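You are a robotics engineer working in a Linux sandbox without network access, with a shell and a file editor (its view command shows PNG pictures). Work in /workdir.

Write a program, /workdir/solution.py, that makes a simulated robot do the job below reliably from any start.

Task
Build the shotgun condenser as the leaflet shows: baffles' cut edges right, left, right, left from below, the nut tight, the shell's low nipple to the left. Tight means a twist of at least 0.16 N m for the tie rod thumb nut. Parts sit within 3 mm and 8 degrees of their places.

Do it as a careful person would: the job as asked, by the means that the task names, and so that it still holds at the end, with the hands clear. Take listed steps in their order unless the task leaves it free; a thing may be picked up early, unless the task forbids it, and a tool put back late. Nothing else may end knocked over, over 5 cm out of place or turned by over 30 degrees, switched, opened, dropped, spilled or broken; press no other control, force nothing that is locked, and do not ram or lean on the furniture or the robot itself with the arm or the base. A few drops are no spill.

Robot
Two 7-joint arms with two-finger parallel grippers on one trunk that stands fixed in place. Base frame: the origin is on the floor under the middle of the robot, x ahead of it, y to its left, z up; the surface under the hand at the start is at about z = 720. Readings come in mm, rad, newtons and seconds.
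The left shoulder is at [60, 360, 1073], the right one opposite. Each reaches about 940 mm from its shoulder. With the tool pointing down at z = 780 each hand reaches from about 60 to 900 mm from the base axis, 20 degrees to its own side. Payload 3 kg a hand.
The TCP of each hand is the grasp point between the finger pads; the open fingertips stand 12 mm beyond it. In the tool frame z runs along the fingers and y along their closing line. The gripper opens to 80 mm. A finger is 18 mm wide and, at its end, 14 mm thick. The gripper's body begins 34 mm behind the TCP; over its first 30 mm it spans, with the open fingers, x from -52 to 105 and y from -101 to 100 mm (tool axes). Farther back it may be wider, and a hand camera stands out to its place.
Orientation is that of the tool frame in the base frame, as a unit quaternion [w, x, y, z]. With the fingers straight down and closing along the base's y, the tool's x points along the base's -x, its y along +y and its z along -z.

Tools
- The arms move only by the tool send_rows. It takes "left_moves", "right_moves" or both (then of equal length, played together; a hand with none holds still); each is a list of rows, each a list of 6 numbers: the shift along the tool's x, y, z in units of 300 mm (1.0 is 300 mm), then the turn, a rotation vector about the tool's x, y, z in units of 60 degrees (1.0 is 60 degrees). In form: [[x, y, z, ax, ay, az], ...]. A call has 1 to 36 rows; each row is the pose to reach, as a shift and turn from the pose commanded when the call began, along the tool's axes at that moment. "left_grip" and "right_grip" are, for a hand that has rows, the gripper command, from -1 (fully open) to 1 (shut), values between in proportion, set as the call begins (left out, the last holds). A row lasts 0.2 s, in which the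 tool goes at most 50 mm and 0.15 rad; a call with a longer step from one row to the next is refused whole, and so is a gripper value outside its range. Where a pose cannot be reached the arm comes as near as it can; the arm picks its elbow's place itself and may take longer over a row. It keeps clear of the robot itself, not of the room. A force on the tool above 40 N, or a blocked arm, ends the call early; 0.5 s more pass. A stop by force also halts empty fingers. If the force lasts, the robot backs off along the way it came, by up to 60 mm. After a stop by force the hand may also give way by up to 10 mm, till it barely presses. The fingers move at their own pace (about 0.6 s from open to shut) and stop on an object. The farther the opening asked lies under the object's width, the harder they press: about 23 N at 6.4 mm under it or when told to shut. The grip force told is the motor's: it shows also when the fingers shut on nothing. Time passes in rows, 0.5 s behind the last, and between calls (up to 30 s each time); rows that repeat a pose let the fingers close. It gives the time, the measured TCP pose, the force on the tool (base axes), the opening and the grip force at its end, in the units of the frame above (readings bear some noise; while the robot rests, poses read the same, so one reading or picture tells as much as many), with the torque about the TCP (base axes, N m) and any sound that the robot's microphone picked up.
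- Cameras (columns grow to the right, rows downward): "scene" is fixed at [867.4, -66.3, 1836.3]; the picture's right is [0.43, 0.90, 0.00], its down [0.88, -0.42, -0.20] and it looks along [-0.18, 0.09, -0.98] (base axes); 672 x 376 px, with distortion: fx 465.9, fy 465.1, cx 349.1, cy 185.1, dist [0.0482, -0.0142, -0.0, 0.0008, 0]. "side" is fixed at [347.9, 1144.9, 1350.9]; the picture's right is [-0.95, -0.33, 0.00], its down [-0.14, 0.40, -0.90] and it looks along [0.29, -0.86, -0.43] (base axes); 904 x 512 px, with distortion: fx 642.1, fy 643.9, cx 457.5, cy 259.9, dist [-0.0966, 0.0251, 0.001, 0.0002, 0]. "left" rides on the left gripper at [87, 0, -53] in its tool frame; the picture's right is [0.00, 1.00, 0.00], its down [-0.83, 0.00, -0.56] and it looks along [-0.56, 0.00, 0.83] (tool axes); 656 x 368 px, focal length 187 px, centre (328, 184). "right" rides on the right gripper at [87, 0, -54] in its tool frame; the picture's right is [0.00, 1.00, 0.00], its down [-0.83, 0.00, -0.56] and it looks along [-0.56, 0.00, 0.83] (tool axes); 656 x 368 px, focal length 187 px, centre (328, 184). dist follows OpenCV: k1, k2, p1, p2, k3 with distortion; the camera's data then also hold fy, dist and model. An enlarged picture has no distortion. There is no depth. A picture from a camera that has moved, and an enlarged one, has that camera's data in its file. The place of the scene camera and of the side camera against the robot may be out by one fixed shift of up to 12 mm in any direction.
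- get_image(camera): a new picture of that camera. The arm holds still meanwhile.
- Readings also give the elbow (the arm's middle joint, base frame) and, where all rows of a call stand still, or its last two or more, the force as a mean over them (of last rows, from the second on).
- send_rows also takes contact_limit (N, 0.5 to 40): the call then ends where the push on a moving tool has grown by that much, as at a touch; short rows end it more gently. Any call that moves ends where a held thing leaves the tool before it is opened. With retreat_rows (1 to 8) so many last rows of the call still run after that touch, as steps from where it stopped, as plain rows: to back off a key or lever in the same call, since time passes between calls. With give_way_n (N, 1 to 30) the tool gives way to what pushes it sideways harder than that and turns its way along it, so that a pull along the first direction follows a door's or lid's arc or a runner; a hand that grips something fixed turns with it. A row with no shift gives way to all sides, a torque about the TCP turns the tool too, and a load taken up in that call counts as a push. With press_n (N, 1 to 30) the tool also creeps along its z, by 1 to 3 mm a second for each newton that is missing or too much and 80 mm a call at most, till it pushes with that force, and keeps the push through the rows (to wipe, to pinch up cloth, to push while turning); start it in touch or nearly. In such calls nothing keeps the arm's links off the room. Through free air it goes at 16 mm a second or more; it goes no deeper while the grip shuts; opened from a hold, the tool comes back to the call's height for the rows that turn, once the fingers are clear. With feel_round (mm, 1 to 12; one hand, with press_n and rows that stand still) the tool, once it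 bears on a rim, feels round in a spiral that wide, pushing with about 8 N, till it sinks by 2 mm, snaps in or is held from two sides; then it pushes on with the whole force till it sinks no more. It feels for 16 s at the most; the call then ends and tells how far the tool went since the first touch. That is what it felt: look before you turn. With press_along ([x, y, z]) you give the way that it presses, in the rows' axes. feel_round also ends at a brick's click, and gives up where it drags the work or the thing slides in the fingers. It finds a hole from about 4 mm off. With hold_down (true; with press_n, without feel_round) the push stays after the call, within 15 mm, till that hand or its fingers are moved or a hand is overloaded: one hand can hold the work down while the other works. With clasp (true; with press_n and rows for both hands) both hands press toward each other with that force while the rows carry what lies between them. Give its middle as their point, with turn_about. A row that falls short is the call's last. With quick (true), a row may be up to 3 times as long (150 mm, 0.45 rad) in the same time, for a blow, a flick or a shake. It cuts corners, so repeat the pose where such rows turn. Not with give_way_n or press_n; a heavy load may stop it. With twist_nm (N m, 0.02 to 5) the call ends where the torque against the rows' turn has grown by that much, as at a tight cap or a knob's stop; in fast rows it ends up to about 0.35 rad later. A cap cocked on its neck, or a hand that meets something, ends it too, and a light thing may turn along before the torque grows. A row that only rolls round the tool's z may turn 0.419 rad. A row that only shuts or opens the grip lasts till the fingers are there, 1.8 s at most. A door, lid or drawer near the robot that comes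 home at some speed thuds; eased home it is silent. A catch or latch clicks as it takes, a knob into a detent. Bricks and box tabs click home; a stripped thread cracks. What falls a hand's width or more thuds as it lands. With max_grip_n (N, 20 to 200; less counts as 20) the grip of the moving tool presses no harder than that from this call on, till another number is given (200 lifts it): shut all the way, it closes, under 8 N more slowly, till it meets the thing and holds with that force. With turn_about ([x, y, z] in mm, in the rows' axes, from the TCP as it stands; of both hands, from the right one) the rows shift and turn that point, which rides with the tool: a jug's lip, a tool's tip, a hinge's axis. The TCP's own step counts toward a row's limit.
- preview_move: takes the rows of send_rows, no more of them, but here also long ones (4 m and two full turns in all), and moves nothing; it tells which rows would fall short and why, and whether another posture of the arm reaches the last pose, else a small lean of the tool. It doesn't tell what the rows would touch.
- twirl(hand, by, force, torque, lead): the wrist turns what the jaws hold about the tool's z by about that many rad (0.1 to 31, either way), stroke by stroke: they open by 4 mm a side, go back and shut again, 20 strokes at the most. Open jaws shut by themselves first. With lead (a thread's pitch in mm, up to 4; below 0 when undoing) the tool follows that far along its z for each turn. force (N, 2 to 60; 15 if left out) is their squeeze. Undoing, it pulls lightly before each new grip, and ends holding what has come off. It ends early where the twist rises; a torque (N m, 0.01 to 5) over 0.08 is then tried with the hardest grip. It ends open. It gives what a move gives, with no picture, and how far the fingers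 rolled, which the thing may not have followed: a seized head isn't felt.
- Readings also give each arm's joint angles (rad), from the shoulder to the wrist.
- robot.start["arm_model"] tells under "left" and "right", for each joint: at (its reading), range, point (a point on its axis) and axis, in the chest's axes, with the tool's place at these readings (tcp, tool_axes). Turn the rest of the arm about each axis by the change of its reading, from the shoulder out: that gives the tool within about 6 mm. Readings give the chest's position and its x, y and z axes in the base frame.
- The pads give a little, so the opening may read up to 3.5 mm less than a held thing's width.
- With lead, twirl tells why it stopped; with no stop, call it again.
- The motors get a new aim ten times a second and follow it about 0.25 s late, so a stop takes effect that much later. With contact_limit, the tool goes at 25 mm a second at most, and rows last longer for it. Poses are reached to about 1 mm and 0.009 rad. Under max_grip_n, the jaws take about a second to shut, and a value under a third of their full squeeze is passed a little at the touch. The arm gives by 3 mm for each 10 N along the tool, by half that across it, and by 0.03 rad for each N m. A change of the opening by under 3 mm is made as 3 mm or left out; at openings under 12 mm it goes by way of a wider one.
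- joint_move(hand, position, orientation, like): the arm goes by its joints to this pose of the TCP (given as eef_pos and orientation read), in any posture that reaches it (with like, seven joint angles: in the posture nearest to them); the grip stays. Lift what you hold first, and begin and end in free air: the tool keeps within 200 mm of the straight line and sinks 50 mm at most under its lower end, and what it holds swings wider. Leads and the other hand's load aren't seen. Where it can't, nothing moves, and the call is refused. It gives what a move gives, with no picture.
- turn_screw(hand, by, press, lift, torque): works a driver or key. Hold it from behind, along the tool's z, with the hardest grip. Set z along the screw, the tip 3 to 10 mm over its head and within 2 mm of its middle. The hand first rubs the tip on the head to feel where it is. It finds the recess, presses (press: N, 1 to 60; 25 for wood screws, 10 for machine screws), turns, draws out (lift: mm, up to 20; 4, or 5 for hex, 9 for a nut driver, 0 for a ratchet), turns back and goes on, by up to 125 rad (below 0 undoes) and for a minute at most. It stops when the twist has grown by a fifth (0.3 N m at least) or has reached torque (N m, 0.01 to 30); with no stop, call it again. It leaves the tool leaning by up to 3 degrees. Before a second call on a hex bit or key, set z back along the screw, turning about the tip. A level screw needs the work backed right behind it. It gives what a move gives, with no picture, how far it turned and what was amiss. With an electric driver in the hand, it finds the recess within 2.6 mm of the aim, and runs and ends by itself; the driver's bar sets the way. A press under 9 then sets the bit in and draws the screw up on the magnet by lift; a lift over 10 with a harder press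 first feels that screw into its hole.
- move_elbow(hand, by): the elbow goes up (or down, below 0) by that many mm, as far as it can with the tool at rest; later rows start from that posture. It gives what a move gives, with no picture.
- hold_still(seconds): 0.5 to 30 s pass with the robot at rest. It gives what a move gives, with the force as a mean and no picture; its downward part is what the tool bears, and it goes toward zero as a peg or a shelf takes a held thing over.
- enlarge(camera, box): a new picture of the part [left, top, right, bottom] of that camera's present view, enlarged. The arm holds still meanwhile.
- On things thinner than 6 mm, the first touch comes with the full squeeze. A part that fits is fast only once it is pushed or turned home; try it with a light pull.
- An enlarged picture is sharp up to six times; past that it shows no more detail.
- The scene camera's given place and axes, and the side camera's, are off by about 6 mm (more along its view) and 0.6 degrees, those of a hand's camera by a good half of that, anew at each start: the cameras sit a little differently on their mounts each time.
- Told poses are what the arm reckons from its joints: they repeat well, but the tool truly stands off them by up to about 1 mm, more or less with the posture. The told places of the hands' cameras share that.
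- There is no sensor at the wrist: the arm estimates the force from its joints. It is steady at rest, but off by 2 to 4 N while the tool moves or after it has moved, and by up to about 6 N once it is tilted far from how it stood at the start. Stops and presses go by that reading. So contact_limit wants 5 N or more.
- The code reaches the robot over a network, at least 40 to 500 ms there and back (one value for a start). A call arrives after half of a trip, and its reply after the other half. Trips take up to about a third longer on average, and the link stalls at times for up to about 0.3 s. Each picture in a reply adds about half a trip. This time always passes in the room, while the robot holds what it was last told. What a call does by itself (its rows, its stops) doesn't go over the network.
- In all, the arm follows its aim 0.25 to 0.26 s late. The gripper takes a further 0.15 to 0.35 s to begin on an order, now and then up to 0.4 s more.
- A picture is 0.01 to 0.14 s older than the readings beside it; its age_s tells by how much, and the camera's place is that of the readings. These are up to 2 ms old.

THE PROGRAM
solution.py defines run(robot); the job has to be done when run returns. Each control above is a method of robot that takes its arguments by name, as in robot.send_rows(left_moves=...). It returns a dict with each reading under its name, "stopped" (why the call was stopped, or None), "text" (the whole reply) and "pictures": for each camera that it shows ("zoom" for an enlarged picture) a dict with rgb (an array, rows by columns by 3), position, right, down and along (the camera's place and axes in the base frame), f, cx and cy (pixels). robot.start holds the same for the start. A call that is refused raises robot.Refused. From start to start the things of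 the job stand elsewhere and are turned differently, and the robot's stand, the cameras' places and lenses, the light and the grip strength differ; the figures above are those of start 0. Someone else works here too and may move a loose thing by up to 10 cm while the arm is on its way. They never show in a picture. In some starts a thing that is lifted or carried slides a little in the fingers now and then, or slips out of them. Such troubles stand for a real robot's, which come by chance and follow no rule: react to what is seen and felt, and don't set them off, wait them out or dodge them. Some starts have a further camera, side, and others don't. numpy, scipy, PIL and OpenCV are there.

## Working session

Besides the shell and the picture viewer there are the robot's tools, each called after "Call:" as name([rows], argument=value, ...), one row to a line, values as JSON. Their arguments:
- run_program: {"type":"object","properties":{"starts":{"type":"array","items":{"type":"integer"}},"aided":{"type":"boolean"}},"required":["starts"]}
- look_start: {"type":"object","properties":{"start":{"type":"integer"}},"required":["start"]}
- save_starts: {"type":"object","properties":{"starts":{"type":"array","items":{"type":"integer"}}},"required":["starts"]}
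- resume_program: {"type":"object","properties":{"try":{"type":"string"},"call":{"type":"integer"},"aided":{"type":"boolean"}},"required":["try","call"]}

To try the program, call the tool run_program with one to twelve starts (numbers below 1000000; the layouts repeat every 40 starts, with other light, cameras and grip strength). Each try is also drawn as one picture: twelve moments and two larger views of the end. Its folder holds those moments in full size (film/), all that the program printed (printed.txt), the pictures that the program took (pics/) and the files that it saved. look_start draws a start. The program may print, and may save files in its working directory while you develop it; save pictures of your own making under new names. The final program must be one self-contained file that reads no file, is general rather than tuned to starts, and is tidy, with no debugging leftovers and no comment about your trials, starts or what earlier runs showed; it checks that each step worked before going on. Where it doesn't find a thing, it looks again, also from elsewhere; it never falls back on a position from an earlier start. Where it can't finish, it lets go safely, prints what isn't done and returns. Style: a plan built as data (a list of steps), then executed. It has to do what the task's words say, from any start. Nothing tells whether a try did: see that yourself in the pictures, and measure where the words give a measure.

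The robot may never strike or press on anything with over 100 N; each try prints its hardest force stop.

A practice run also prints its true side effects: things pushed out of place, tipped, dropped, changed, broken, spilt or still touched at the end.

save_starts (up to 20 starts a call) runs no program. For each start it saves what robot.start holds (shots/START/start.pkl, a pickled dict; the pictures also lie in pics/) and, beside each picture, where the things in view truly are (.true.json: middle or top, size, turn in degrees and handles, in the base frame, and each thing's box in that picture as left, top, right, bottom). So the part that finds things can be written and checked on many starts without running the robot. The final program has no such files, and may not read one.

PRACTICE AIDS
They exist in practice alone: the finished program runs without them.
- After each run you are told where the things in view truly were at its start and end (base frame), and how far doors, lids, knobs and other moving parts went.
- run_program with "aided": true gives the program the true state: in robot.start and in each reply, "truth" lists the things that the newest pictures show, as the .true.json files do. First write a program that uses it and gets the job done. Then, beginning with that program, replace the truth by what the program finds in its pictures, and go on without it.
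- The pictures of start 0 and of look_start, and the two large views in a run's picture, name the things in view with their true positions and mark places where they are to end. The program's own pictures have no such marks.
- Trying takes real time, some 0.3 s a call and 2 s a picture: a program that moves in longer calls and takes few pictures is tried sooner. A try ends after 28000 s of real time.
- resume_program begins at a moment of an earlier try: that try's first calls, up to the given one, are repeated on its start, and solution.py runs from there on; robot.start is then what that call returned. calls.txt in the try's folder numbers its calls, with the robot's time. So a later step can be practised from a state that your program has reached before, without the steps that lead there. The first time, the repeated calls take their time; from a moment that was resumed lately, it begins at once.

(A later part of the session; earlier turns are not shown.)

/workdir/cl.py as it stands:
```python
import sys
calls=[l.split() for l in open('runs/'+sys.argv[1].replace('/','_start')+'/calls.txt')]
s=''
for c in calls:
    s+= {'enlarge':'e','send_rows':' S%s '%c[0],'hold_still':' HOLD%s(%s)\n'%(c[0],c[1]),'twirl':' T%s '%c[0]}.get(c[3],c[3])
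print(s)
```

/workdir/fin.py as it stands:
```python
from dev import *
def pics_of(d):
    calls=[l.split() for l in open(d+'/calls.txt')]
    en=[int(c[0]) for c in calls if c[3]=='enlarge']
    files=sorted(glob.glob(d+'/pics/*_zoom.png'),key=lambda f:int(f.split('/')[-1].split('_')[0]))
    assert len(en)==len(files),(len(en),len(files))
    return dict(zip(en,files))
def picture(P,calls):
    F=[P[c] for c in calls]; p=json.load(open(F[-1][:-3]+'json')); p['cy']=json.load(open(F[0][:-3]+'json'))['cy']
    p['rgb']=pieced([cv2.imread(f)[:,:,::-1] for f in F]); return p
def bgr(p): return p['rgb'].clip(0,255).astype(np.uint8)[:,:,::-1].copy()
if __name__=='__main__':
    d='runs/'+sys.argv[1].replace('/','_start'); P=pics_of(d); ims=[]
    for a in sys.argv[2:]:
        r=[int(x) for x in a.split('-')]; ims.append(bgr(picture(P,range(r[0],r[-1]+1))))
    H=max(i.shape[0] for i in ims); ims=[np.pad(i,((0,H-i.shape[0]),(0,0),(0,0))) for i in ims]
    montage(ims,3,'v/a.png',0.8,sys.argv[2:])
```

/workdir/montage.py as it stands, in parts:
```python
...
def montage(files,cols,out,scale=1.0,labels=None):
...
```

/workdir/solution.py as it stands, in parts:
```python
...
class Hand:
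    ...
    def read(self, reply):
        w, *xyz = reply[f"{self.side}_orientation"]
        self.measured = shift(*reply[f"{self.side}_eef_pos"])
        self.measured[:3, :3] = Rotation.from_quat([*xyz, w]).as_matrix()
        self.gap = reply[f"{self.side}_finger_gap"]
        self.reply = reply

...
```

Call:
run_program(starts=[80,81,82,83,84,85,86,87,114,115])

```text
start 80: the program ran to its end; ended at 950 s after 437 calls; force stops 0; side effects: none; picture: runs/026_start80/film.png
truly, at the start (base frame, mm): vapour tube middle [765.0, 265.0, 783.0], turned -90.0 degrees; vapour tube middle [765.0, 205.0, 783.0], turned -90.0 degrees; vapour tube middle [765.0, 145.0, 783.0], turned -90.0 degrees; vapour tube middle [765.0, 85.0, 783.0], turned -90.0 degrees; brass spacer middle [635.0, 339.0, 727.0], turned -43.0 degrees; cut baffle middle [685.0, 286.0, 745.0], turned -90.0 degrees; brass spacer middle [681.0, 337.0, 727.0], turned -14.0 degrees; cut baffle middle [685.0, 195.0, 745.0], turned 90.0 degrees; brass spacer middle [746.0, 174.0, 739.0], turned -45.0 degrees; cut baffle middle [685.0, 126.0, 745.0], turned -90.0 degrees; brass spacer middle [591.0, -22.0, 739.0], turned -2.0 degrees; cut baffle middle [685.0, 35.0, 745.0], turned 90.0 degrees; brass spacer middle [671.0, 81.0, 739.0], turned -118.0 degrees; brass tube sheet middle [625.0, -285.0, 747.0], turned -90.0 degrees; condenser shell middle [780.0, -356.0, 784.0], turned 12.0 degrees; inlet cone middle [614.0, -446.0, 766.0], turned 14.0 degrees
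truly, at the end (base frame, mm): vapour tube middle [674.0, -84.0, 819.0], turned -120.0 degrees; vapour tube middle [696.0, -106.0, 820.0], turned -136.0 degrees; vapour tube middle [696.0, -84.0, 820.0], turned 166.0 degrees; vapour tube middle [674.0, -106.0, 819.0], turned -45.0 degrees; brass spacer middle [685.0, -94.0, 857.0], turned 45.0 degrees; cut baffle middle [685.0, -89.0, 831.0], turned -92.0 degrees; brass spacer middle [685.0, -95.0, 840.0], turned 68.0 degrees; cut baffle middle [685.0, -100.0, 848.0], turned 88.0 degrees; brass spacer middle [685.0, -95.0, 822.0], turned -45.0 degrees; cut baffle middle [685.0, -89.0, 796.0], turned -92.0 degrees; brass spacer middle [685.0, -95.0, 805.0], turned 24.0 degrees; cut baffle middle [685.0, -101.0, 814.0], turned 88.0 degrees; brass spacer middle [685.0, -95.0, 787.0], turned -25.0 degrees; brass tube sheet middle [685.0, -95.0, 868.0], turned -93.0 degrees; condenser shell middle [685.0, -95.0, 820.0], turned -90.0 degrees; inlet cone middle [685.0, -95.0, 889.0], turned 59.0 degrees
Done.

start 81: the program ran to its end; ended at 1307 s after 522 calls; force stops 0; side effects: none; picture: runs/026_start81/film.png
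truly, at the start (base frame, mm): vapour tube middle [715.0, 315.0, 783.0], turned -90.0 degrees; vapour tube middle [715.0, 255.0, 783.0], turned -90.0 degrees; vapour tube middle [715.0, 195.0, 783.0], turned -90.0 degrees; vapour tube middle [715.0, 135.0, 783.0], turned -90.0 degrees; brass spacer middle [529.0, 305.0, 739.0], turned 21.0 degrees; cut baffle middle [635.0, 336.0, 745.0], turned -90.0 degrees; brass spacer middle [627.0, 287.0, 739.0], turned 1.0 degrees; cut baffle middle [635.0, 245.0, 745.0], turned 90.0 degrees; brass spacer middle [660.0, 391.0, 727.0], turned 177.0 degrees; cut baffle middle [635.0, 176.0, 745.0], turned -90.0 degrees; brass spacer middle [557.0, 147.0, 739.0], turned 30.0 degrees; cut baffle middle [635.0, 85.0, 745.0], turned 90.0 degrees; brass spacer middle [563.0, 69.0, 739.0], turned -80.0 degrees; brass tube sheet middle [575.0, -235.0, 747.0], turned -90.0 degrees; condenser shell middle [873.0, -269.0, 747.0], turned -88.0 degrees; inlet cone middle [500.0, -350.0, 766.0], turned -142.0 degrees
truly, at the end (base frame, mm): vapour tube middle [646.0, -56.0, 819.0], turned -150.0 degrees; vapour tube middle [624.0, -33.0, 820.0], turned -120.0 degrees; vapour tube middle [646.0, -34.0, 819.0], turned 165.0 degrees; vapour tube middle [624.0, -56.0, 820.0], turned -45.0 degrees; brass spacer middle [635.0, -45.0, 822.0], turned 21.0 degrees; cut baffle middle [635.0, -39.0, 831.0], turned -91.0 degrees; brass spacer middle [635.0, -45.0, 787.0], turned 68.0 degrees; cut baffle middle [635.0, -50.0, 848.0], turned 89.0 degrees; brass spacer middle [635.0, -45.0, 857.0], turned 156.0 degrees; cut baffle middle [635.0, -39.0, 796.0], turned -90.0 degrees; brass spacer middle [635.0, -45.0, 840.0], turned 66.0 degrees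; cut baffle middle [635.0, -51.0, 814.0], turned 91.0 degrees; brass spacer middle [635.0, -45.0, 805.0], turned -51.0 degrees; brass tube sheet middle [635.0, -44.0, 868.0], turned -92.0 degrees; condenser shell middle [635.0, -45.0, 820.0], turned -90.0 degrees; inlet cone middle [635.0, -45.0, 889.0], turned -113.0 degrees
spacer 5: the fingers have missed the spacer
Done.

start 82: the program ran to its end; ended at 947 s after 426 calls; force stops 0; side effects: none; picture: runs/026_start82/film.png
truly, at the start (base frame, mm): vapour tube middle [665.0, 365.0, 783.0], turned -90.0 degrees; vapour tube middle [665.0, 305.0, 783.0], turned -90.0 degrees; vapour tube middle [665.0, 245.0, 783.0], turned -90.0 degrees; vapour tube middle [665.0, 185.0, 783.0], turned -90.0 degrees; brass spacer middle [481.0, 256.0, 739.0], turned 110.0 degrees; cut baffle middle [585.0, 386.0, 745.0], turned -90.0 degrees; brass spacer middle [683.0, 416.0, 739.0], turned -68.0 degrees; cut baffle middle [585.0, 294.0, 745.0], turned 90.0 degrees; brass spacer middle [472.0, 414.0, 739.0], turned -94.0 degrees; cut baffle middle [585.0, 226.0, 745.0], turned -90.0 degrees; brass spacer middle [494.0, 202.0, 739.0], turned 171.0 degrees; cut baffle middle [585.0, 134.0, 745.0], turned 90.0 degrees; brass spacer middle [575.0, 182.0, 739.0], turned -128.0 degrees; brass tube sheet middle [525.0, -185.0, 747.0], turned -90.0 degrees; condenser shell middle [650.0, -215.0, 784.0], turned -90.0 degrees; inlet cone middle [455.0, -264.0, 766.0], turned -40.0 degrees
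truly, at the end (base frame, mm): vapour tube middle [596.0, 16.0, 819.0], turned 150.0 degrees; vapour tube middle [574.0, 16.0, 820.0], turned -135.0 degrees; vapour tube middle [574.0, -6.0, 819.0], turned -43.0 degrees; vapour tube middle [596.0, -6.0, 819.0], turned -135.0 degrees; brass spacer middle [585.0, 5.0, 805.0], turned 123.0 degrees; cut baffle middle [585.0, 10.0, 831.0], turned -90.0 degrees; brass spacer middle [585.0, 5.0, 822.0], turned -68.0 degrees; cut baffle middle [585.0, -1.0, 849.0], turned 89.0 degrees; brass spacer middle [585.0, 5.0, 840.0], turned -111.0 degrees; cut baffle middle [585.0, 10.0, 796.0], turned -90.0 degrees; brass spacer middle [585.0, 5.0, 857.0], turned 156.0 degrees; cut baffle middle [585.0, -1.0, 814.0], turned 90.0 degrees; brass spacer middle [585.0, 5.0, 787.0], turned -47.0 degrees; brass tube sheet middle [585.0, 5.0, 868.0], turned -92.0 degrees; condenser shell middle [585.0, 5.0, 820.0], turned -89.0 degrees; inlet cone middle [585.0, 5.0, 889.0], turned -25.0 degrees
Done.

start 83: the program ran to its end; ended at 1048 s after 489 calls; force stops 0; side effects: none; picture: runs/026_start83/film.png
truly, at the start (base frame, mm): vapour tube middle [715.0, 265.0, 783.0], turned -90.0 degrees; vapour tube middle [715.0, 205.0, 783.0], turned -90.0 degrees; vapour tube middle [715.0, 145.0, 783.0], turned -90.0 degrees; vapour tube middle [715.0, 85.0, 783.0], turned -90.0 degrees; brass spacer middle [493.0, 120.0, 739.0], turned 149.0 degrees; cut baffle middle [635.0, 286.0, 745.0], turned -90.0 degrees; brass spacer middle [493.0, 304.0, 739.0], turned 154.0 degrees; cut baffle middle [635.0, 194.0, 745.0], turned 90.0 degrees; brass spacer middle [511.0, 160.0, 739.0], turned 29.0 degrees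; cut baffle middle [635.0, 126.0, 745.0], turned -90.0 degrees; brass spacer middle [537.0, 13.0, 739.0], turned 29.0 degrees; cut baffle middle [635.0, 34.0, 745.0], turned 90.0 degrees; brass spacer middle [555.0, 67.0, 739.0], turned -90.0 degrees; brass tube sheet middle [575.0, -285.0, 747.0], turned -90.0 degrees; condenser shell middle [700.0, -315.0, 784.0], turned -90.0 degrees; inlet cone middle [794.0, -431.0, 754.0], turned -171.0 degrees
truly, at the end (base frame, mm): vapour tube middle [624.0, -106.0, 820.0], turned -45.0 degrees; vapour tube middle [646.0, -84.0, 820.0], turned 165.0 degrees; vapour tube middle [646.0, -106.0, 820.0], turned -135.0 degrees; vapour tube middle [624.0, -84.0, 820.0], turned -105.0 degrees; brass spacer middle [635.0, -95.0, 787.0], turned 180.0 degrees; cut baffle middle [635.0, -90.0, 831.0], turned -91.0 degrees; brass spacer middle [635.0, -95.0, 840.0], turned 156.0 degrees; cut baffle middle [635.0, -101.0, 848.0], turned 88.0 degrees; brass spacer middle [635.0, -95.0, 822.0], turned 58.0 degrees; cut baffle middle [635.0, -89.0, 796.0], turned -90.0 degrees; brass spacer middle [635.0, -95.0, 805.0], turned 56.0 degrees; cut baffle middle [635.0, -101.0, 814.0], turned 90.0 degrees; brass spacer middle [635.0, -95.0, 857.0], turned -46.0 degrees; brass tube sheet middle [635.0, -95.0, 868.0], turned -93.0 degrees; condenser shell middle [635.0, -95.0, 820.0], turned -89.0 degrees; inlet cone middle [635.0, -95.0, 889.0], turned -141.0 degrees
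tube sheet: stopped in row 8 (right hand): the held thing left the tool; the commanded pose is now the measured one
Done.

start 84: the program ran to its end; ended at 1555 s after 602 calls; force stops 0; side effects: none; picture: runs/026_start84/film.png
truly, at the start (base frame, mm): vapour tube middle [715.0, 315.0, 783.0], turned -90.0 degrees; vapour tube middle [715.0, 255.0, 783.0], turned -90.0 degrees; vapour tube middle [715.0, 195.0, 783.0], turned -90.0 degrees; vapour tube middle [715.0, 135.0, 783.0], turned -90.0 degrees; brass spacer middle [564.0, 384.0, 727.0], turned 3.0 degrees; cut baffle middle [635.0, 336.0, 745.0], turned -90.0 degrees; brass spacer middle [564.0, 299.0, 739.0], turned -84.0 degrees; cut baffle middle [635.0, 245.0, 745.0], turned 90.0 degrees; brass spacer middle [494.0, 340.0, 739.0], turned 47.0 degrees; cut baffle middle [635.0, 176.0, 745.0], turned -90.0 degrees; brass spacer middle [596.0, 132.0, 739.0], turned 117.0 degrees; cut baffle middle [635.0, 85.0, 745.0], turned 90.0 degrees; brass spacer middle [543.0, -65.0, 739.0], turned 150.0 degrees; brass tube sheet middle [575.0, -235.0, 747.0], turned -90.0 degrees; condenser shell middle [844.0, -288.0, 747.0], turned 87.0 degrees; inlet cone middle [722.0, -420.0, 766.0], turned -95.0 degrees
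truly, at the end (base frame, mm): vapour tube middle [646.0, -56.0, 819.0], turned -150.0 degrees; vapour tube middle [624.0, -34.0, 820.0], turned -119.0 degrees; vapour tube middle [646.0, -34.0, 819.0], turned 163.0 degrees; vapour tube middle [624.0, -56.0, 820.0], turned -45.0 degrees; brass spacer middle [635.0, -45.0, 857.0], turned -157.0 degrees; cut baffle middle [635.0, -39.0, 831.0], turned -91.0 degrees; brass spacer middle [635.0, -44.0, 822.0], turned -40.0 degrees; cut baffle middle [635.0, -50.0, 848.0], turned 91.0 degrees; brass spacer middle [635.0, -45.0, 805.0], turned 26.0 degrees; cut baffle middle [635.0, -39.0, 796.0], turned -90.0 degrees; brass spacer middle [635.0, -44.0, 787.0], turned 157.0 degrees; cut baffle middle [635.0, -50.0, 814.0], turned 90.0 degrees; brass spacer middle [635.0, -45.0, 840.0], turned 156.0 degrees; brass tube sheet middle [635.0, -44.0, 868.0], turned -90.0 degrees; condenser shell middle [635.0, -45.0, 820.0], turned -90.0 degrees; inlet cone middle [635.0, -45.0, 889.0], turned -65.0 degrees
spacer 2: the spacer does not sit right
spacer 2: the spacer does not sit right
spacer 2: the spacer does not sit right
Done.

start 85: the program ran to its end; ended at 1390 s after 572 calls; force stops 0; side effects: none; picture: runs/026_start85/film.png
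truly, at the start (base frame, mm): vapour tube middle [765.0, 265.0, 783.0], turned -90.0 degrees; vapour tube middle [765.0, 205.0, 783.0], turned -90.0 degrees; vapour tube middle [765.0, 145.0, 783.0], turned -90.0 degrees; vapour tube middle [765.0, 85.0, 783.0], turned -90.0 degrees; brass spacer middle [751.0, 337.0, 727.0], turned 166.0 degrees; cut baffle middle [685.0, 286.0, 745.0], turned -90.0 degrees; brass spacer middle [766.0, 296.0, 739.0], turned 128.0 degrees; cut baffle middle [685.0, 195.0, 745.0], turned 90.0 degrees; brass spacer middle [554.0, 112.0, 739.0], turned -113.0 degrees; cut baffle middle [685.0, 126.0, 745.0], turned -90.0 degrees; brass spacer middle [644.0, 78.0, 739.0], turned 144.0 degrees; cut baffle middle [685.0, 35.0, 745.0], turned 90.0 degrees; brass spacer middle [600.0, 93.0, 739.0], turned 159.0 degrees; brass tube sheet middle [625.0, -285.0, 747.0], turned -90.0 degrees; condenser shell middle [917.0, -320.0, 747.0], turned -72.0 degrees; inlet cone middle [707.0, -495.0, 766.0], turned 0.0 degrees
truly, at the end (base frame, mm): vapour tube middle [696.0, -84.0, 819.0], turned -77.0 degrees; vapour tube middle [674.0, -106.0, 819.0], turned -43.0 degrees; vapour tube middle [696.0, -106.0, 820.0], turned -134.0 degrees; vapour tube middle [674.0, -84.0, 819.0], turned -117.0 degrees; brass spacer middle [685.0, -95.0, 857.0], turned -113.0 degrees; cut baffle middle [685.0, -89.0, 831.0], turned -91.0 degrees; brass spacer middle [685.0, -95.0, 840.0], turned 171.0 degrees; cut baffle middle [685.0, -100.0, 848.0], turned 89.0 degrees; brass spacer middle [686.0, -94.0, 805.0], turned -87.0 degrees; cut baffle middle [685.0, -89.0, 796.0], turned -90.0 degrees; brass spacer middle [685.0, -94.0, 787.0], turned 169.0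 degrees; cut baffle middle [685.0, -100.0, 814.0], turned 89.0 degrees; brass spacer middle [685.0, -95.0, 822.0], turned -145.0 degrees; brass tube sheet middle [685.0, -95.0, 868.0], turned -93.0 degrees; condenser shell middle [685.0, -95.0, 820.0], turned -91.0 degrees; inlet cone middle [685.0, -95.0, 890.0], turned 44.0 degrees
shell, low nipple left: the shell is no longer where it was
shell, low nipple left: the shell is no longer where it was
shell, low nipple left: the part has not gone on
shell, low nipple left: the part has not gone on
Done.

start 86: the program ran to its end; ended at 1064 s after 449 calls; force stops 0; side effects: none; picture: runs/026_start86/film.png
truly, at the start (base frame, mm): vapour tube middle [715.0, 365.0, 783.0], turned -90.0 degrees; vapour tube middle [715.0, 305.0, 783.0], turned -90.0 degrees; vapour tube middle [715.0, 245.0, 783.0], turned -90.0 degrees; vapour tube middle [715.0, 185.0, 783.0], turned -90.0 degrees; brass spacer middle [526.0, 395.0, 739.0], turned -109.0 degrees; cut baffle middle [635.0, 386.0, 745.0], turned -90.0 degrees; brass spacer middle [498.0, 285.0, 739.0], turned -164.0 degrees; cut baffle middle [635.0, 295.0, 745.0], turned 90.0 degrees; brass spacer middle [680.0, 449.0, 727.0], turned -89.0 degrees; cut baffle middle [635.0, 226.0, 745.0], turned -90.0 degrees; brass spacer middle [546.0, 130.0, 739.0], turned -71.0 degrees; cut baffle middle [635.0, 135.0, 745.0], turned 90.0 degrees; brass spacer middle [543.0, 49.0, 739.0], turned 113.0 degrees; brass tube sheet middle [575.0, -185.0, 747.0], turned -90.0 degrees; condenser shell middle [700.0, -215.0, 784.0], turned -90.0 degrees; inlet cone middle [788.0, -223.0, 761.0], turned -75.0 degrees
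truly, at the end (base frame, mm): vapour tube middle [646.0, -6.0, 819.0], turned -150.0 degrees; vapour tube middle [624.0, -6.0, 820.0], turned -61.0 degrees; vapour tube middle [624.0, 16.0, 820.0], turned -120.0 degrees; vapour tube middle [646.0, 16.0, 819.0], turned 165.0 degrees; brass spacer middle [635.0, 5.0, 805.0], turned -107.0 degrees; cut baffle middle [635.0, 11.0, 831.0], turned -91.0 degrees; brass spacer middle [635.0, 5.0, 840.0], turned -158.0 degrees; cut baffle middle [635.0, -1.0, 848.0], turned 89.0 degrees; brass spacer middle [635.0, 5.0, 857.0], turned -159.0 degrees; cut baffle middle [635.0, 11.0, 796.0], turned -90.0 degrees; brass spacer middle [635.0, 5.0, 822.0], turned -24.0 degrees; cut baffle middle [635.0, 0.0, 814.0], turned 89.0 degrees; brass spacer middle [635.0, 5.0, 787.0], turned 135.0 degrees; brass tube sheet middle [635.0, 6.0, 868.0], turned -92.0 degrees; condenser shell middle [635.0, 5.0, 820.0], turned -90.0 degrees; inlet cone middle [635.0, 5.0, 889.0], turned -43.0 degrees
spacer 3: the spacer is no longer where it was
Done.

start 87: the program ran to its end; ended at 1087 s after 464 calls; force stops 0; side effects: none; picture: runs/026_start87/film.png
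truly, at the start (base frame, mm): vapour tube middle [715.0, 215.0, 783.0], turned -90.0 degrees; vapour tube middle [715.0, 155.0, 783.0], turned -90.0 degrees; vapour tube middle [715.0, 95.0, 783.0], turned -90.0 degrees; vapour tube middle [715.0, 35.0, 783.0], turned -90.0 degrees; brass spacer middle [570.0, 262.0, 739.0], turned 69.0 degrees; cut baffle middle [635.0, 236.0, 745.0], turned -90.0 degrees; brass spacer middle [698.0, 274.0, 739.0], turned -158.0 degrees; cut baffle middle [635.0, 145.0, 745.0], turned 90.0 degrees; brass spacer middle [545.0, 295.0, 727.0], turned -37.0 degrees; cut baffle middle [635.0, 76.0, 745.0], turned -90.0 degrees; brass spacer middle [555.0, 69.0, 739.0], turned -90.0 degrees; cut baffle middle [635.0, -15.0, 745.0], turned 90.0 degrees; brass spacer middle [560.0, 31.0, 739.0], turned 39.0 degrees; brass tube sheet middle [575.0, -335.0, 747.0], turned -90.0 degrees; condenser shell middle [809.0, -454.0, 772.0], turned -165.0 degrees; inlet cone middle [788.0, -546.0, 760.0], turned -82.0 degrees
truly, at the end (base frame, mm): vapour tube middle [646.0, -156.0, 819.0], turned -120.0 degrees; vapour tube middle [646.0, -134.0, 819.0], turned 166.0 degrees; vapour tube middle [624.0, -134.0, 819.0], turned -120.0 degrees; vapour tube middle [624.0, -156.0, 820.0], turned -30.0 degrees; brass spacer middle [635.0, -145.0, 805.0], turned 37.0 degrees; cut baffle middle [635.0, -139.0, 831.0], turned -92.0 degrees; brass spacer middle [635.0, -145.0, 822.0], turned -159.0 degrees; cut baffle middle [635.0, -150.0, 814.0], turned 90.0 degrees; brass spacer middle [635.0, -145.0, 857.0], turned 51.0 degrees; cut baffle middle [635.0, -139.0, 796.0], turned -90.0 degrees; brass spacer middle [635.0, -145.0, 787.0], turned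 -79.0 degrees; cut baffle middle [635.0, -151.0, 849.0], turned 89.0 degrees; brass spacer middle [636.0, -145.0, 840.0], turned 145.0 degrees; brass tube sheet middle [635.0, -144.0, 868.0], turned -91.0 degrees; condenser shell middle [635.0, -145.0, 820.0], turned -89.0 degrees; inlet cone middle [635.0, -145.0, 889.0], turned -58.0 degrees
baffle 2, cut edge left: stopped in row 7 (left hand): the held thing left the tool; the commanded pose is now the measured one
Done.

start 114: the program ran to its end; ended at 963 s after 451 calls; force stops 0; side effects: none; picture: runs/026_start114/film.png
truly, at the start (base frame, mm): vapour tube middle [665.0, 265.0, 783.0], turned -90.0 degrees; vapour tube middle [665.0, 205.0, 783.0], turned -90.0 degrees; vapour tube middle [665.0, 145.0, 783.0], turned -90.0 degrees; vapour tube middle [665.0, 85.0, 783.0], turned -90.0 degrees; brass spacer middle [506.0, 336.0, 727.0], turned -126.0 degrees; cut baffle middle [585.0, 286.0, 745.0], turned -90.0 degrees; brass spacer middle [521.0, 157.0, 739.0], turned 120.0 degrees; cut baffle middle [585.0, 195.0, 745.0], turned 90.0 degrees; brass spacer middle [446.0, 311.0, 739.0], turned 66.0 degrees; cut baffle middle [585.0, 126.0, 745.0], turned -90.0 degrees; brass spacer middle [529.0, 71.0, 739.0], turned 119.0 degrees; cut baffle middle [585.0, 35.0, 745.0], turned 90.0 degrees; brass spacer middle [500.0, -136.0, 739.0], turned 89.0 degrees; brass tube sheet middle [525.0, -285.0, 747.0], turned -90.0 degrees; condenser shell middle [650.0, -315.0, 784.0], turned -90.0 degrees; inlet cone middle [551.0, -448.0, 766.0], turned -148.0 degrees
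truly, at the end (base frame, mm): vapour tube middle [574.0, -84.0, 819.0], turned -121.0 degrees; vapour tube middle [596.0, -84.0, 819.0], turned 165.0 degrees; vapour tube middle [596.0, -106.0, 819.0], turned -120.0 degrees; vapour tube middle [574.0, -106.0, 819.0], turned -30.0 degrees; brass spacer middle [585.0, -94.0, 857.0], turned -35.0 degrees; cut baffle middle [585.0, -89.0, 831.0], turned -91.0 degrees; brass spacer middle [585.0, -94.0, 805.0], turned 157.0 degrees; cut baffle middle [585.0, -100.0, 849.0], turned 89.0 degrees; brass spacer middle [585.0, -94.0, 822.0], turned 62.0 degrees; cut baffle middle [586.0, -89.0, 796.0], turned -92.0 degrees; brass spacer middle [585.0, -95.0, 787.0], turned 156.0 degrees; cut baffle middle [585.0, -100.0, 814.0], turned 89.0 degrees; brass spacer middle [585.0, -95.0, 840.0], turned 66.0 degrees; brass tube sheet middle [585.0, -94.0, 868.0], turned -91.0 degrees; condenser shell middle [585.0, -95.0, 820.0], turned -93.0 degrees; inlet cone middle [585.0, -95.0, 889.0], turned -115.0 degrees
cone: stopped in row 11 (right hand): the held thing left the tool; the commanded pose is now the measured one
Done.

start 115: the program ran to its end; ended at 893 s after 420 calls; force stops 0; side effects: none; picture: runs/026_start115/film.png
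truly, at the start (base frame, mm): vapour tube middle [765.0, 415.0, 783.0], turned -90.0 degrees; vapour tube middle [765.0, 355.0, 783.0], turned -90.0 degrees; vapour tube middle [765.0, 295.0, 783.0], turned -90.0 degrees; vapour tube middle [765.0, 235.0, 783.0], turned -90.0 degrees; brass spacer middle [723.0, 390.0, 739.0], turned 120.0 degrees; cut baffle middle [685.0, 436.0, 745.0], turned -90.0 degrees; brass spacer middle [555.0, 443.0, 739.0], turned -116.0 degrees; cut baffle middle [685.0, 344.0, 745.0], turned 90.0 degrees; brass spacer middle [632.0, 360.0, 739.0], turned -17.0 degrees; cut baffle middle [685.0, 276.0, 745.0], turned -90.0 degrees; brass spacer middle [637.0, 176.0, 739.0], turned -145.0 degrees; cut baffle middle [685.0, 184.0, 745.0], turned 90.0 degrees; brass spacer middle [627.0, 247.0, 739.0], turned 163.0 degrees; brass tube sheet middle [625.0, -135.0, 747.0], turned -90.0 degrees; condenser shell middle [750.0, -165.0, 784.0], turned -90.0 degrees; inlet cone middle [841.0, -282.0, 760.0], turned -26.0 degrees
truly, at the end (base frame, mm): vapour tube middle [696.0, 44.0, 819.0], turned -150.0 degrees; vapour tube middle [696.0, 66.0, 819.0], turned 151.0 degrees; vapour tube middle [674.0, 66.0, 819.0], turned -135.0 degrees; vapour tube middle [674.0, 44.0, 820.0], turned -45.0 degrees; brass spacer middle [685.0, 55.0, 805.0], turned 119.0 degrees; cut baffle middle [685.0, 61.0, 796.0], turned -89.0 degrees; brass spacer middle [685.0, 55.0, 857.0], turned -134.0 degrees; cut baffle middle [685.0, 50.0, 814.0], turned 90.0 degrees; brass spacer middle [685.0, 55.0, 787.0], turned -21.0 degrees; cut baffle middle [685.0, 60.0, 831.0], turned -90.0 degrees; brass spacer middle [685.0, 55.0, 822.0], turned -130.0 degrees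; cut baffle middle [685.0, 49.0, 849.0], turned 90.0 degrees; brass spacer middle [685.0, 55.0, 840.0], turned -169.0 degrees; brass tube sheet middle [685.0, 56.0, 868.0], turned -91.0 degrees; condenser shell middle [685.0, 55.0, 820.0], turned -89.0 degrees; inlet cone middle [685.0, 55.0, 889.0], turned 4.0 degrees
Done.
```

```bash
cd /workdir; cmp solution.py bak/final_026.py && cmp solution.py runs/026_start80/solution.py && echo same; for s in 80 81 82 83 84 85 86 87 114 115; do echo -n "$s: "; python3 cl.py 026/$s | tr -d '\n' | sed 's/.*\(T[0-9]*\)/\1/' | cut -c1-110; echo; done; python3 - <<'E'
import sys; sys.argv=['x']
exec(open('fin.py').read().split("if __name__")[0])
ims=[];names=[]
for s in (80,81,82,83,84,85,86,87,114,115):
    d=f'runs/026_start{s}'; P=pics_of(d)
    calls=[l.split() for l in open(d+'/calls.txt')]
    t=max(int(c[0]) for c in calls if c[3]=='twirl')
    e=min(k for k in P if k>t); r=[e]
    while r[-1]+1 in P and len(r)<3: r.append(r[-1]+1)
    ims.append(bgr(picture(P,r))); names.append(str(s))
H=max(i.shape[0] for i in ims); ims=[np.pad(i,((0,H-i.shape[0]),(0,0),(0,0))) for i in ims]
montage(ims,5,'v/nuts.png',0.55,names)
E
```

```text
same
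80: T383  S384  S385  S386  S387  S388  S389  S390  S391 eee S395 e S397  S398  S399 eee S403 eee S407  S408 ee S4

81: T434  S435  S436  S437  S438  S439  S440  S441 eee S445 e S447  S448  S449 ee S452 ee S455 ee S458  S459  S460

82: T376  S377  S378  S379  S380  S381  S382  S383  S384 eee S388 e S390  S391  S392 eee S396 eee S400  S401 ee S4

83: T435  S436  S437  S438  S439  S440  S441  S442  S443 eee S447 e S449  S450  S451 eee S455 eee S459  S460 ee S4

84: T518  S519  S520  S521  S522  S523  S524  S525 eee S529 e S531  S532  S533 ee S536 ee S539 ee S542  S543  S544

85: T398  S399  S400  S401  S402  S403  S404  S405 eee S409 e HOLD411(861.1) S412  S413 eeeeeeeee S423 e S425 e HO

86: T399  S400  S401  S402  S403  S404  S405  S406  S407 eee S411 e S413  S414  S415 eee S419 eee S423  S424 ee S4

87: T411  S412  S413  S414  S415  S416  S417  S418 eee S422 e S424  S425  S426 eee S430 eee S434  S435 ee S438  S4

114: T378  S379  S380  S381  S382  S383  S384  S385 eee S389 e S391  S392  S393 eee S397 eee S401  S402 ee S405  S4

115: T371  S372  S373  S374  S375  S376  S377  S378 eee S382 e S384  S385  S386 eee S390 eee S394  S395 ee S398  S3
```

View /workdir/v/nuts.png

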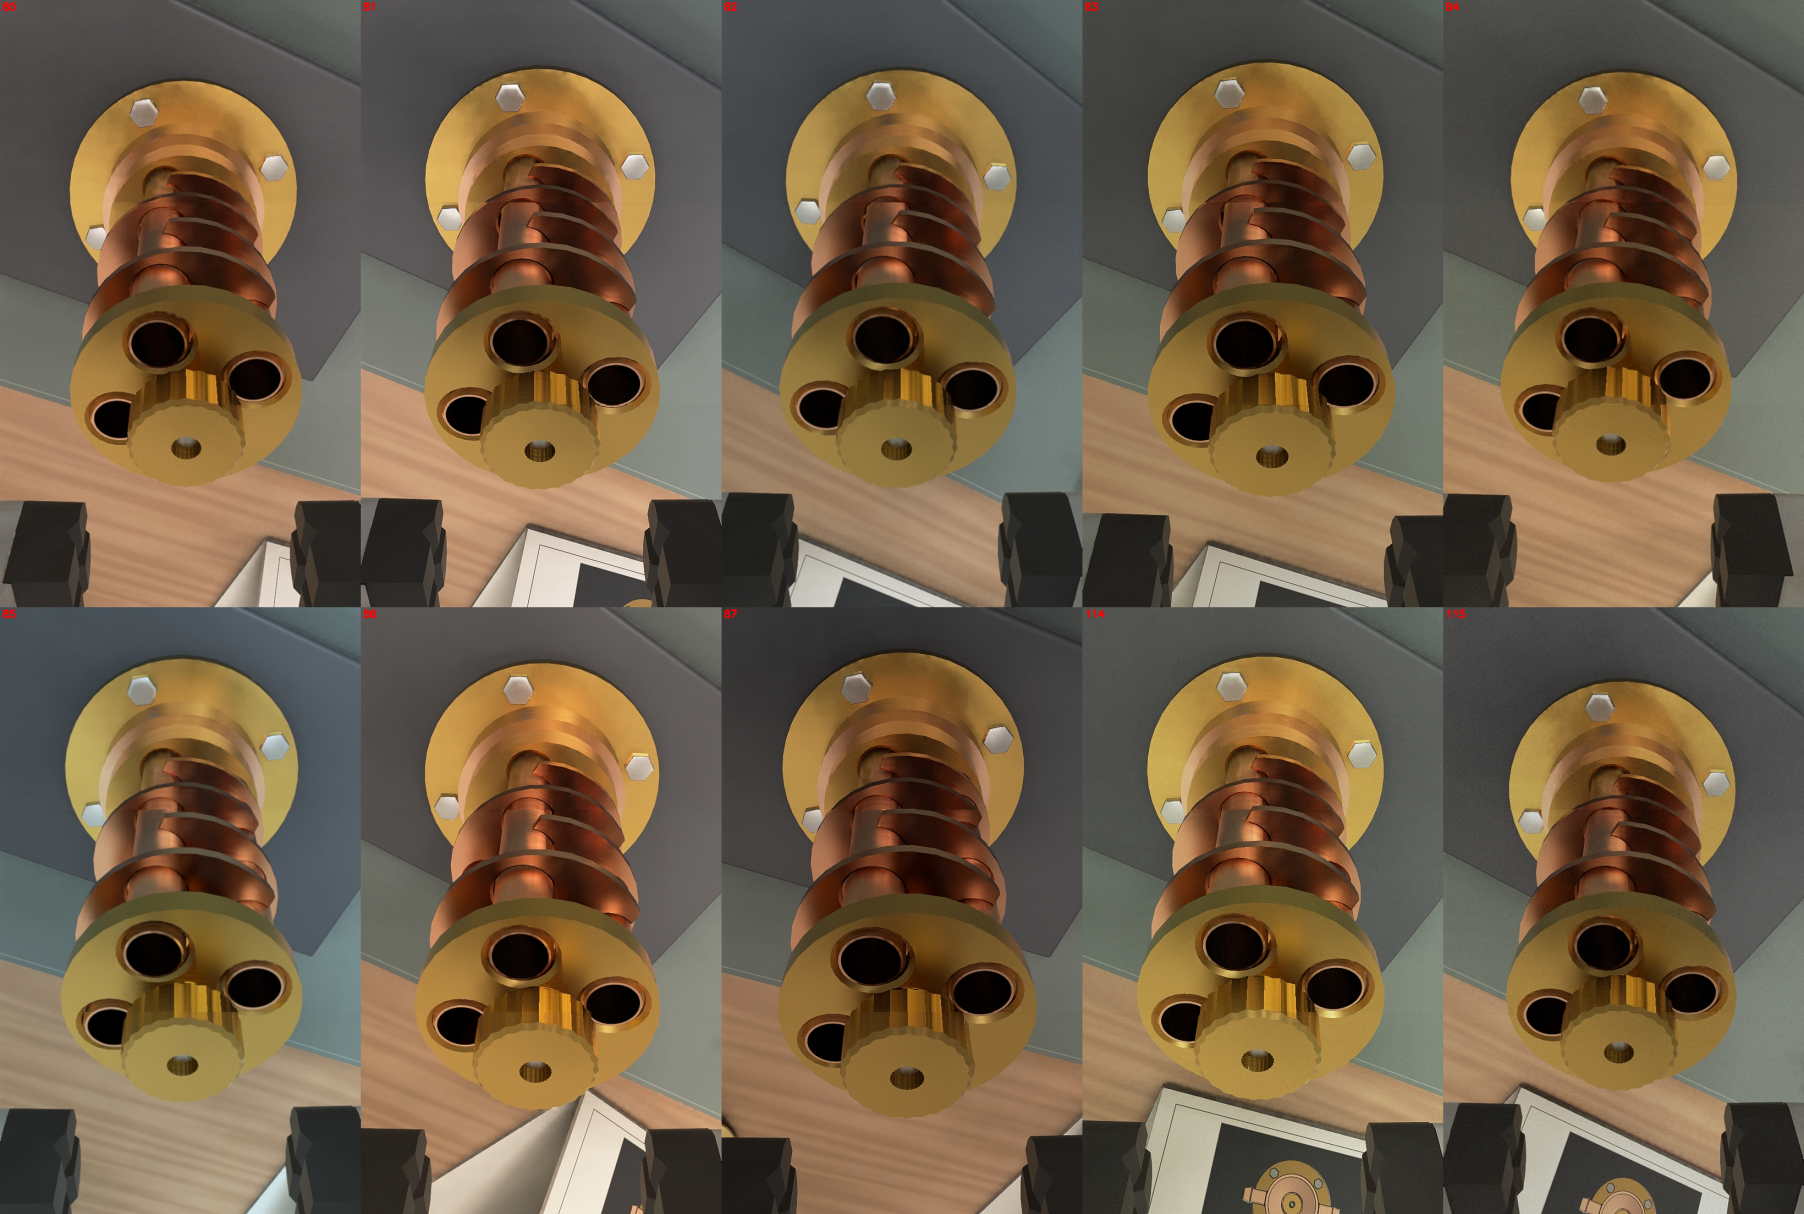

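View /workdir/runs/026_start85/film.png

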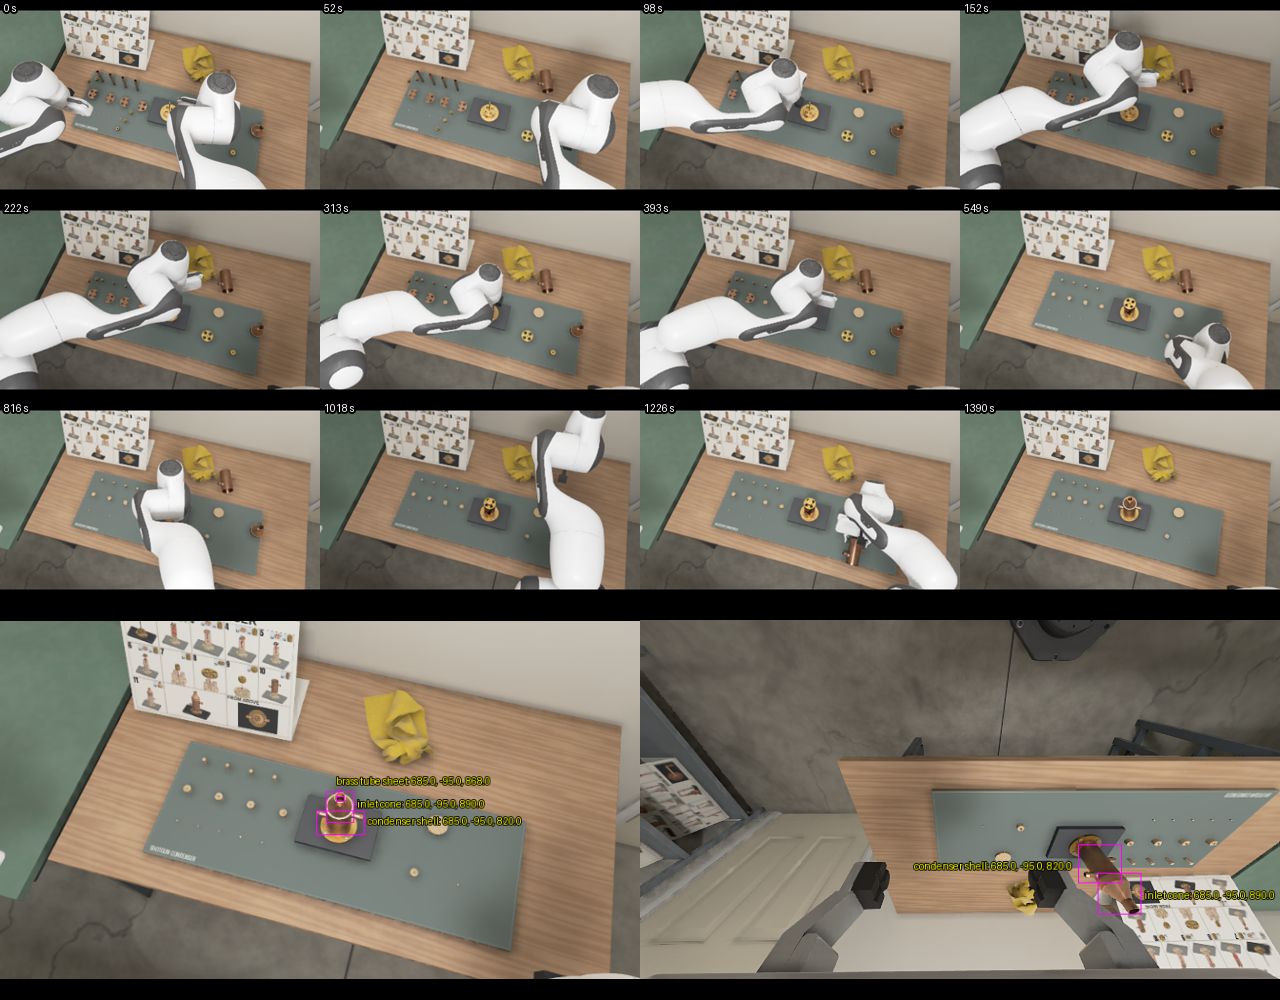

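```bash
cd /workdir && grep -n "open(\|pickle\|truth\|^import\|^from\|print(\|sleep" solution.py; echo ---; grep -n "#" solution.py | grep -v "^[0-9]*:# ----" | head; echo ---; grep -n -i "trial\|start [0-9]\|earlier\|debug\|TODO" solution.py; sed -n 1,22p solution.py; python3 cl.py 026/84 | cut -c1-900 | sed -n 1,5p; python3 cl.py 026/85 | tail -4
```

```text
7:import functools
8:import itertools
9:from dataclasses import dataclass, replace
11:import cv2
12:import numpy as np
13:from scipy.ndimage import maximum_filter1d
14:from scipy.spatial.transform import Rotation
2130:                print(f"{step.name}: {mishap}")
2142:    print("Not done: " + ", ".join(step.name for step in job.to_do) if job.to_do else "Done.")
---
256:# A part's origin is the middle of its underside as built. The station's origin is where the
257:# tie rod's axis meets the mat's top.
403:    width: float                    # between the fingers
404:    grips: tuple                    # where on its axis the pads can take it; the first is for building it in
405:    attitudes: dict                 # for each tilt in which it can rest, the yaws that look different
406:    tolerance: float                # the step in which it is searched for
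407:    sure: float = 0.62              # the evidence that shows it to be there
408:    lean: float = 18.0              # how far from level it may be let go, and still settle
409:    homes: tuple = ()               # its poses on the kit's pegs
410:    period: int = 0                 # the turn about its axis that leaves it the same; 0 for any
---
875:    trials = [(1.0, part.pose, FIRM_HOLD), (0.96, part.pose, LOOSE_HOLD)]
876:    trials += [(0.87, pose, LOOSE_HOLD) for _, pose in slid]
877:    fits = [(odds, refine([view], shape, pose, spread, pivot)) for odds, pose, spread in trials]
"""Builds the shotgun condenser.

The hand cameras are calibrated on the condenser's base. Every part is then found by matching
its edges, taken, measured in the fingers against the base, put on and checked in a picture.
Lengths are in mm, angles in degrees unless a name says otherwise, poses are 4 x 4 matrices.
"""
import functools
import itertools
from dataclasses import dataclass, replace

import cv2
import numpy as np
from scipy.ndimage import maximum_filter1d
from scipy.spatial.transform import Rotation

# ---------------------------------------------------------------- poses

X, Y, Z = np.eye(3)
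DOWN = np.diag([-1.0, 1.0, -1.0, 1.0])


def shift(x=0.0, y=0.0, z=0.0):
 S1  S2 e S4 e S6 e S8 e S10 e S12 e S14 eeeeeeeeeee S26 e S28 eeeeeee S36 eeeeeeeee S46  S47 e S49 e S51 e S53 e S55 eeee S60 eeee S65 eeeeeeeeeeeeeeee S82 eeeeeeeeee S93 e S95  S96  S97 eeeeee S104 eee S108 ee S111  S112 eee S116  S117 e S119  S120  S121 eee S125 eee S129 ee S132  S133 eee S137  S138 e S140  S141  S142 eee S146 eee S150 ee S153  S154 eee S158  S159 e S161  S162  S163 eee S167 eee S171 ee S174  S175 eee S179  S180 e S182  S183  S184 eee S188  S189 eee S193  S194 eee S198 e S200  S201  S202 eee S206 eee S210  S211  S212 eee S216 eee S220  S221 eee S225  S226 e S228  S229  S230 eee S234 eee S238 ee S241  S242 eee S246 eee S250 eee HOLD254(534.8)
 S255  S256  S257  S258  S259  S260 eee S264 eee S268 ee S271  S272 eee S276 eee S280 eee HOLD284(598.3)
 S285  S286  S287  S288  S289 eee S293 ee S296  S297 eee S301 eee S305  S306 eee HOLD310(657.9)
 S311  S312  S313  S314  S315  S316 eee S320 ee S323  S324 eee S328 e S330  S331  S332 eee S336 eee S340  S341  S342 eee S346  S347 e S349  S350  S351 eee S355 eee S359 ee S362  S363 eee S367 e S369  S370  S371 eee S375 eee S379  S380  S381 eee S385  S386 e S388  S389  S390 eee S394 ee S397  S398 eee S402 e S404  S405  S406 eee S410 eee S414  S415  S416 eee S420  S421  S422 e S424  S425  S426 ee S429 ee S432 ee S435  S436  S437  S438 e S440  S441  S442 eee S446 eee S450 e S452  S453 eee S457 eee S461  S462 e S464  S465  S466 eeeee S472 eee S476  S477  S478 eee S482  S483 e S485  S486  S487 eee S491 e S493  S494 eee S498 eee S502  T503  S504  S505  T506  S507  S508  T509  S510  S511  T512  S513  S514  T515  S516  S517  T518  S519  S520  S521  S522  S523  S524  S525 eee S529 e S531  S532  S533 ee S536 ee S539 ee S542  S543  S544  S545 e S547  S548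  S549 eee S553 eee S557 ee S560  S561  S56
 S412  S413 eeeeeeeee S423 e S425 e HOLD427(967.5)
 S428  S429 eeeeeeee S438  S439 eeeeeeeee S449 e S451 e S453  S454  S455 ee S458 ee S461 ee S464 ee S467 ee S470 ee S473 ee S476 ee S479  S480  S481  S482 e S484  S485  S486 eee S490 eee S494 ee S497  S498  S499  S500 e S502  S503  S504 eee S508 eee S512  S513 eee HOLD517(1292.1)
 S518  S519  S520 eee S524 eee S528  S529 eee HOLD533(1319.3)
 S534  S535  S536 eee S540 eee S544  S545 ee S548  S549 ee S552  S553 e S555  S556  S557 eee S561  S562 eee S566  S567 eee S571  S572 
```

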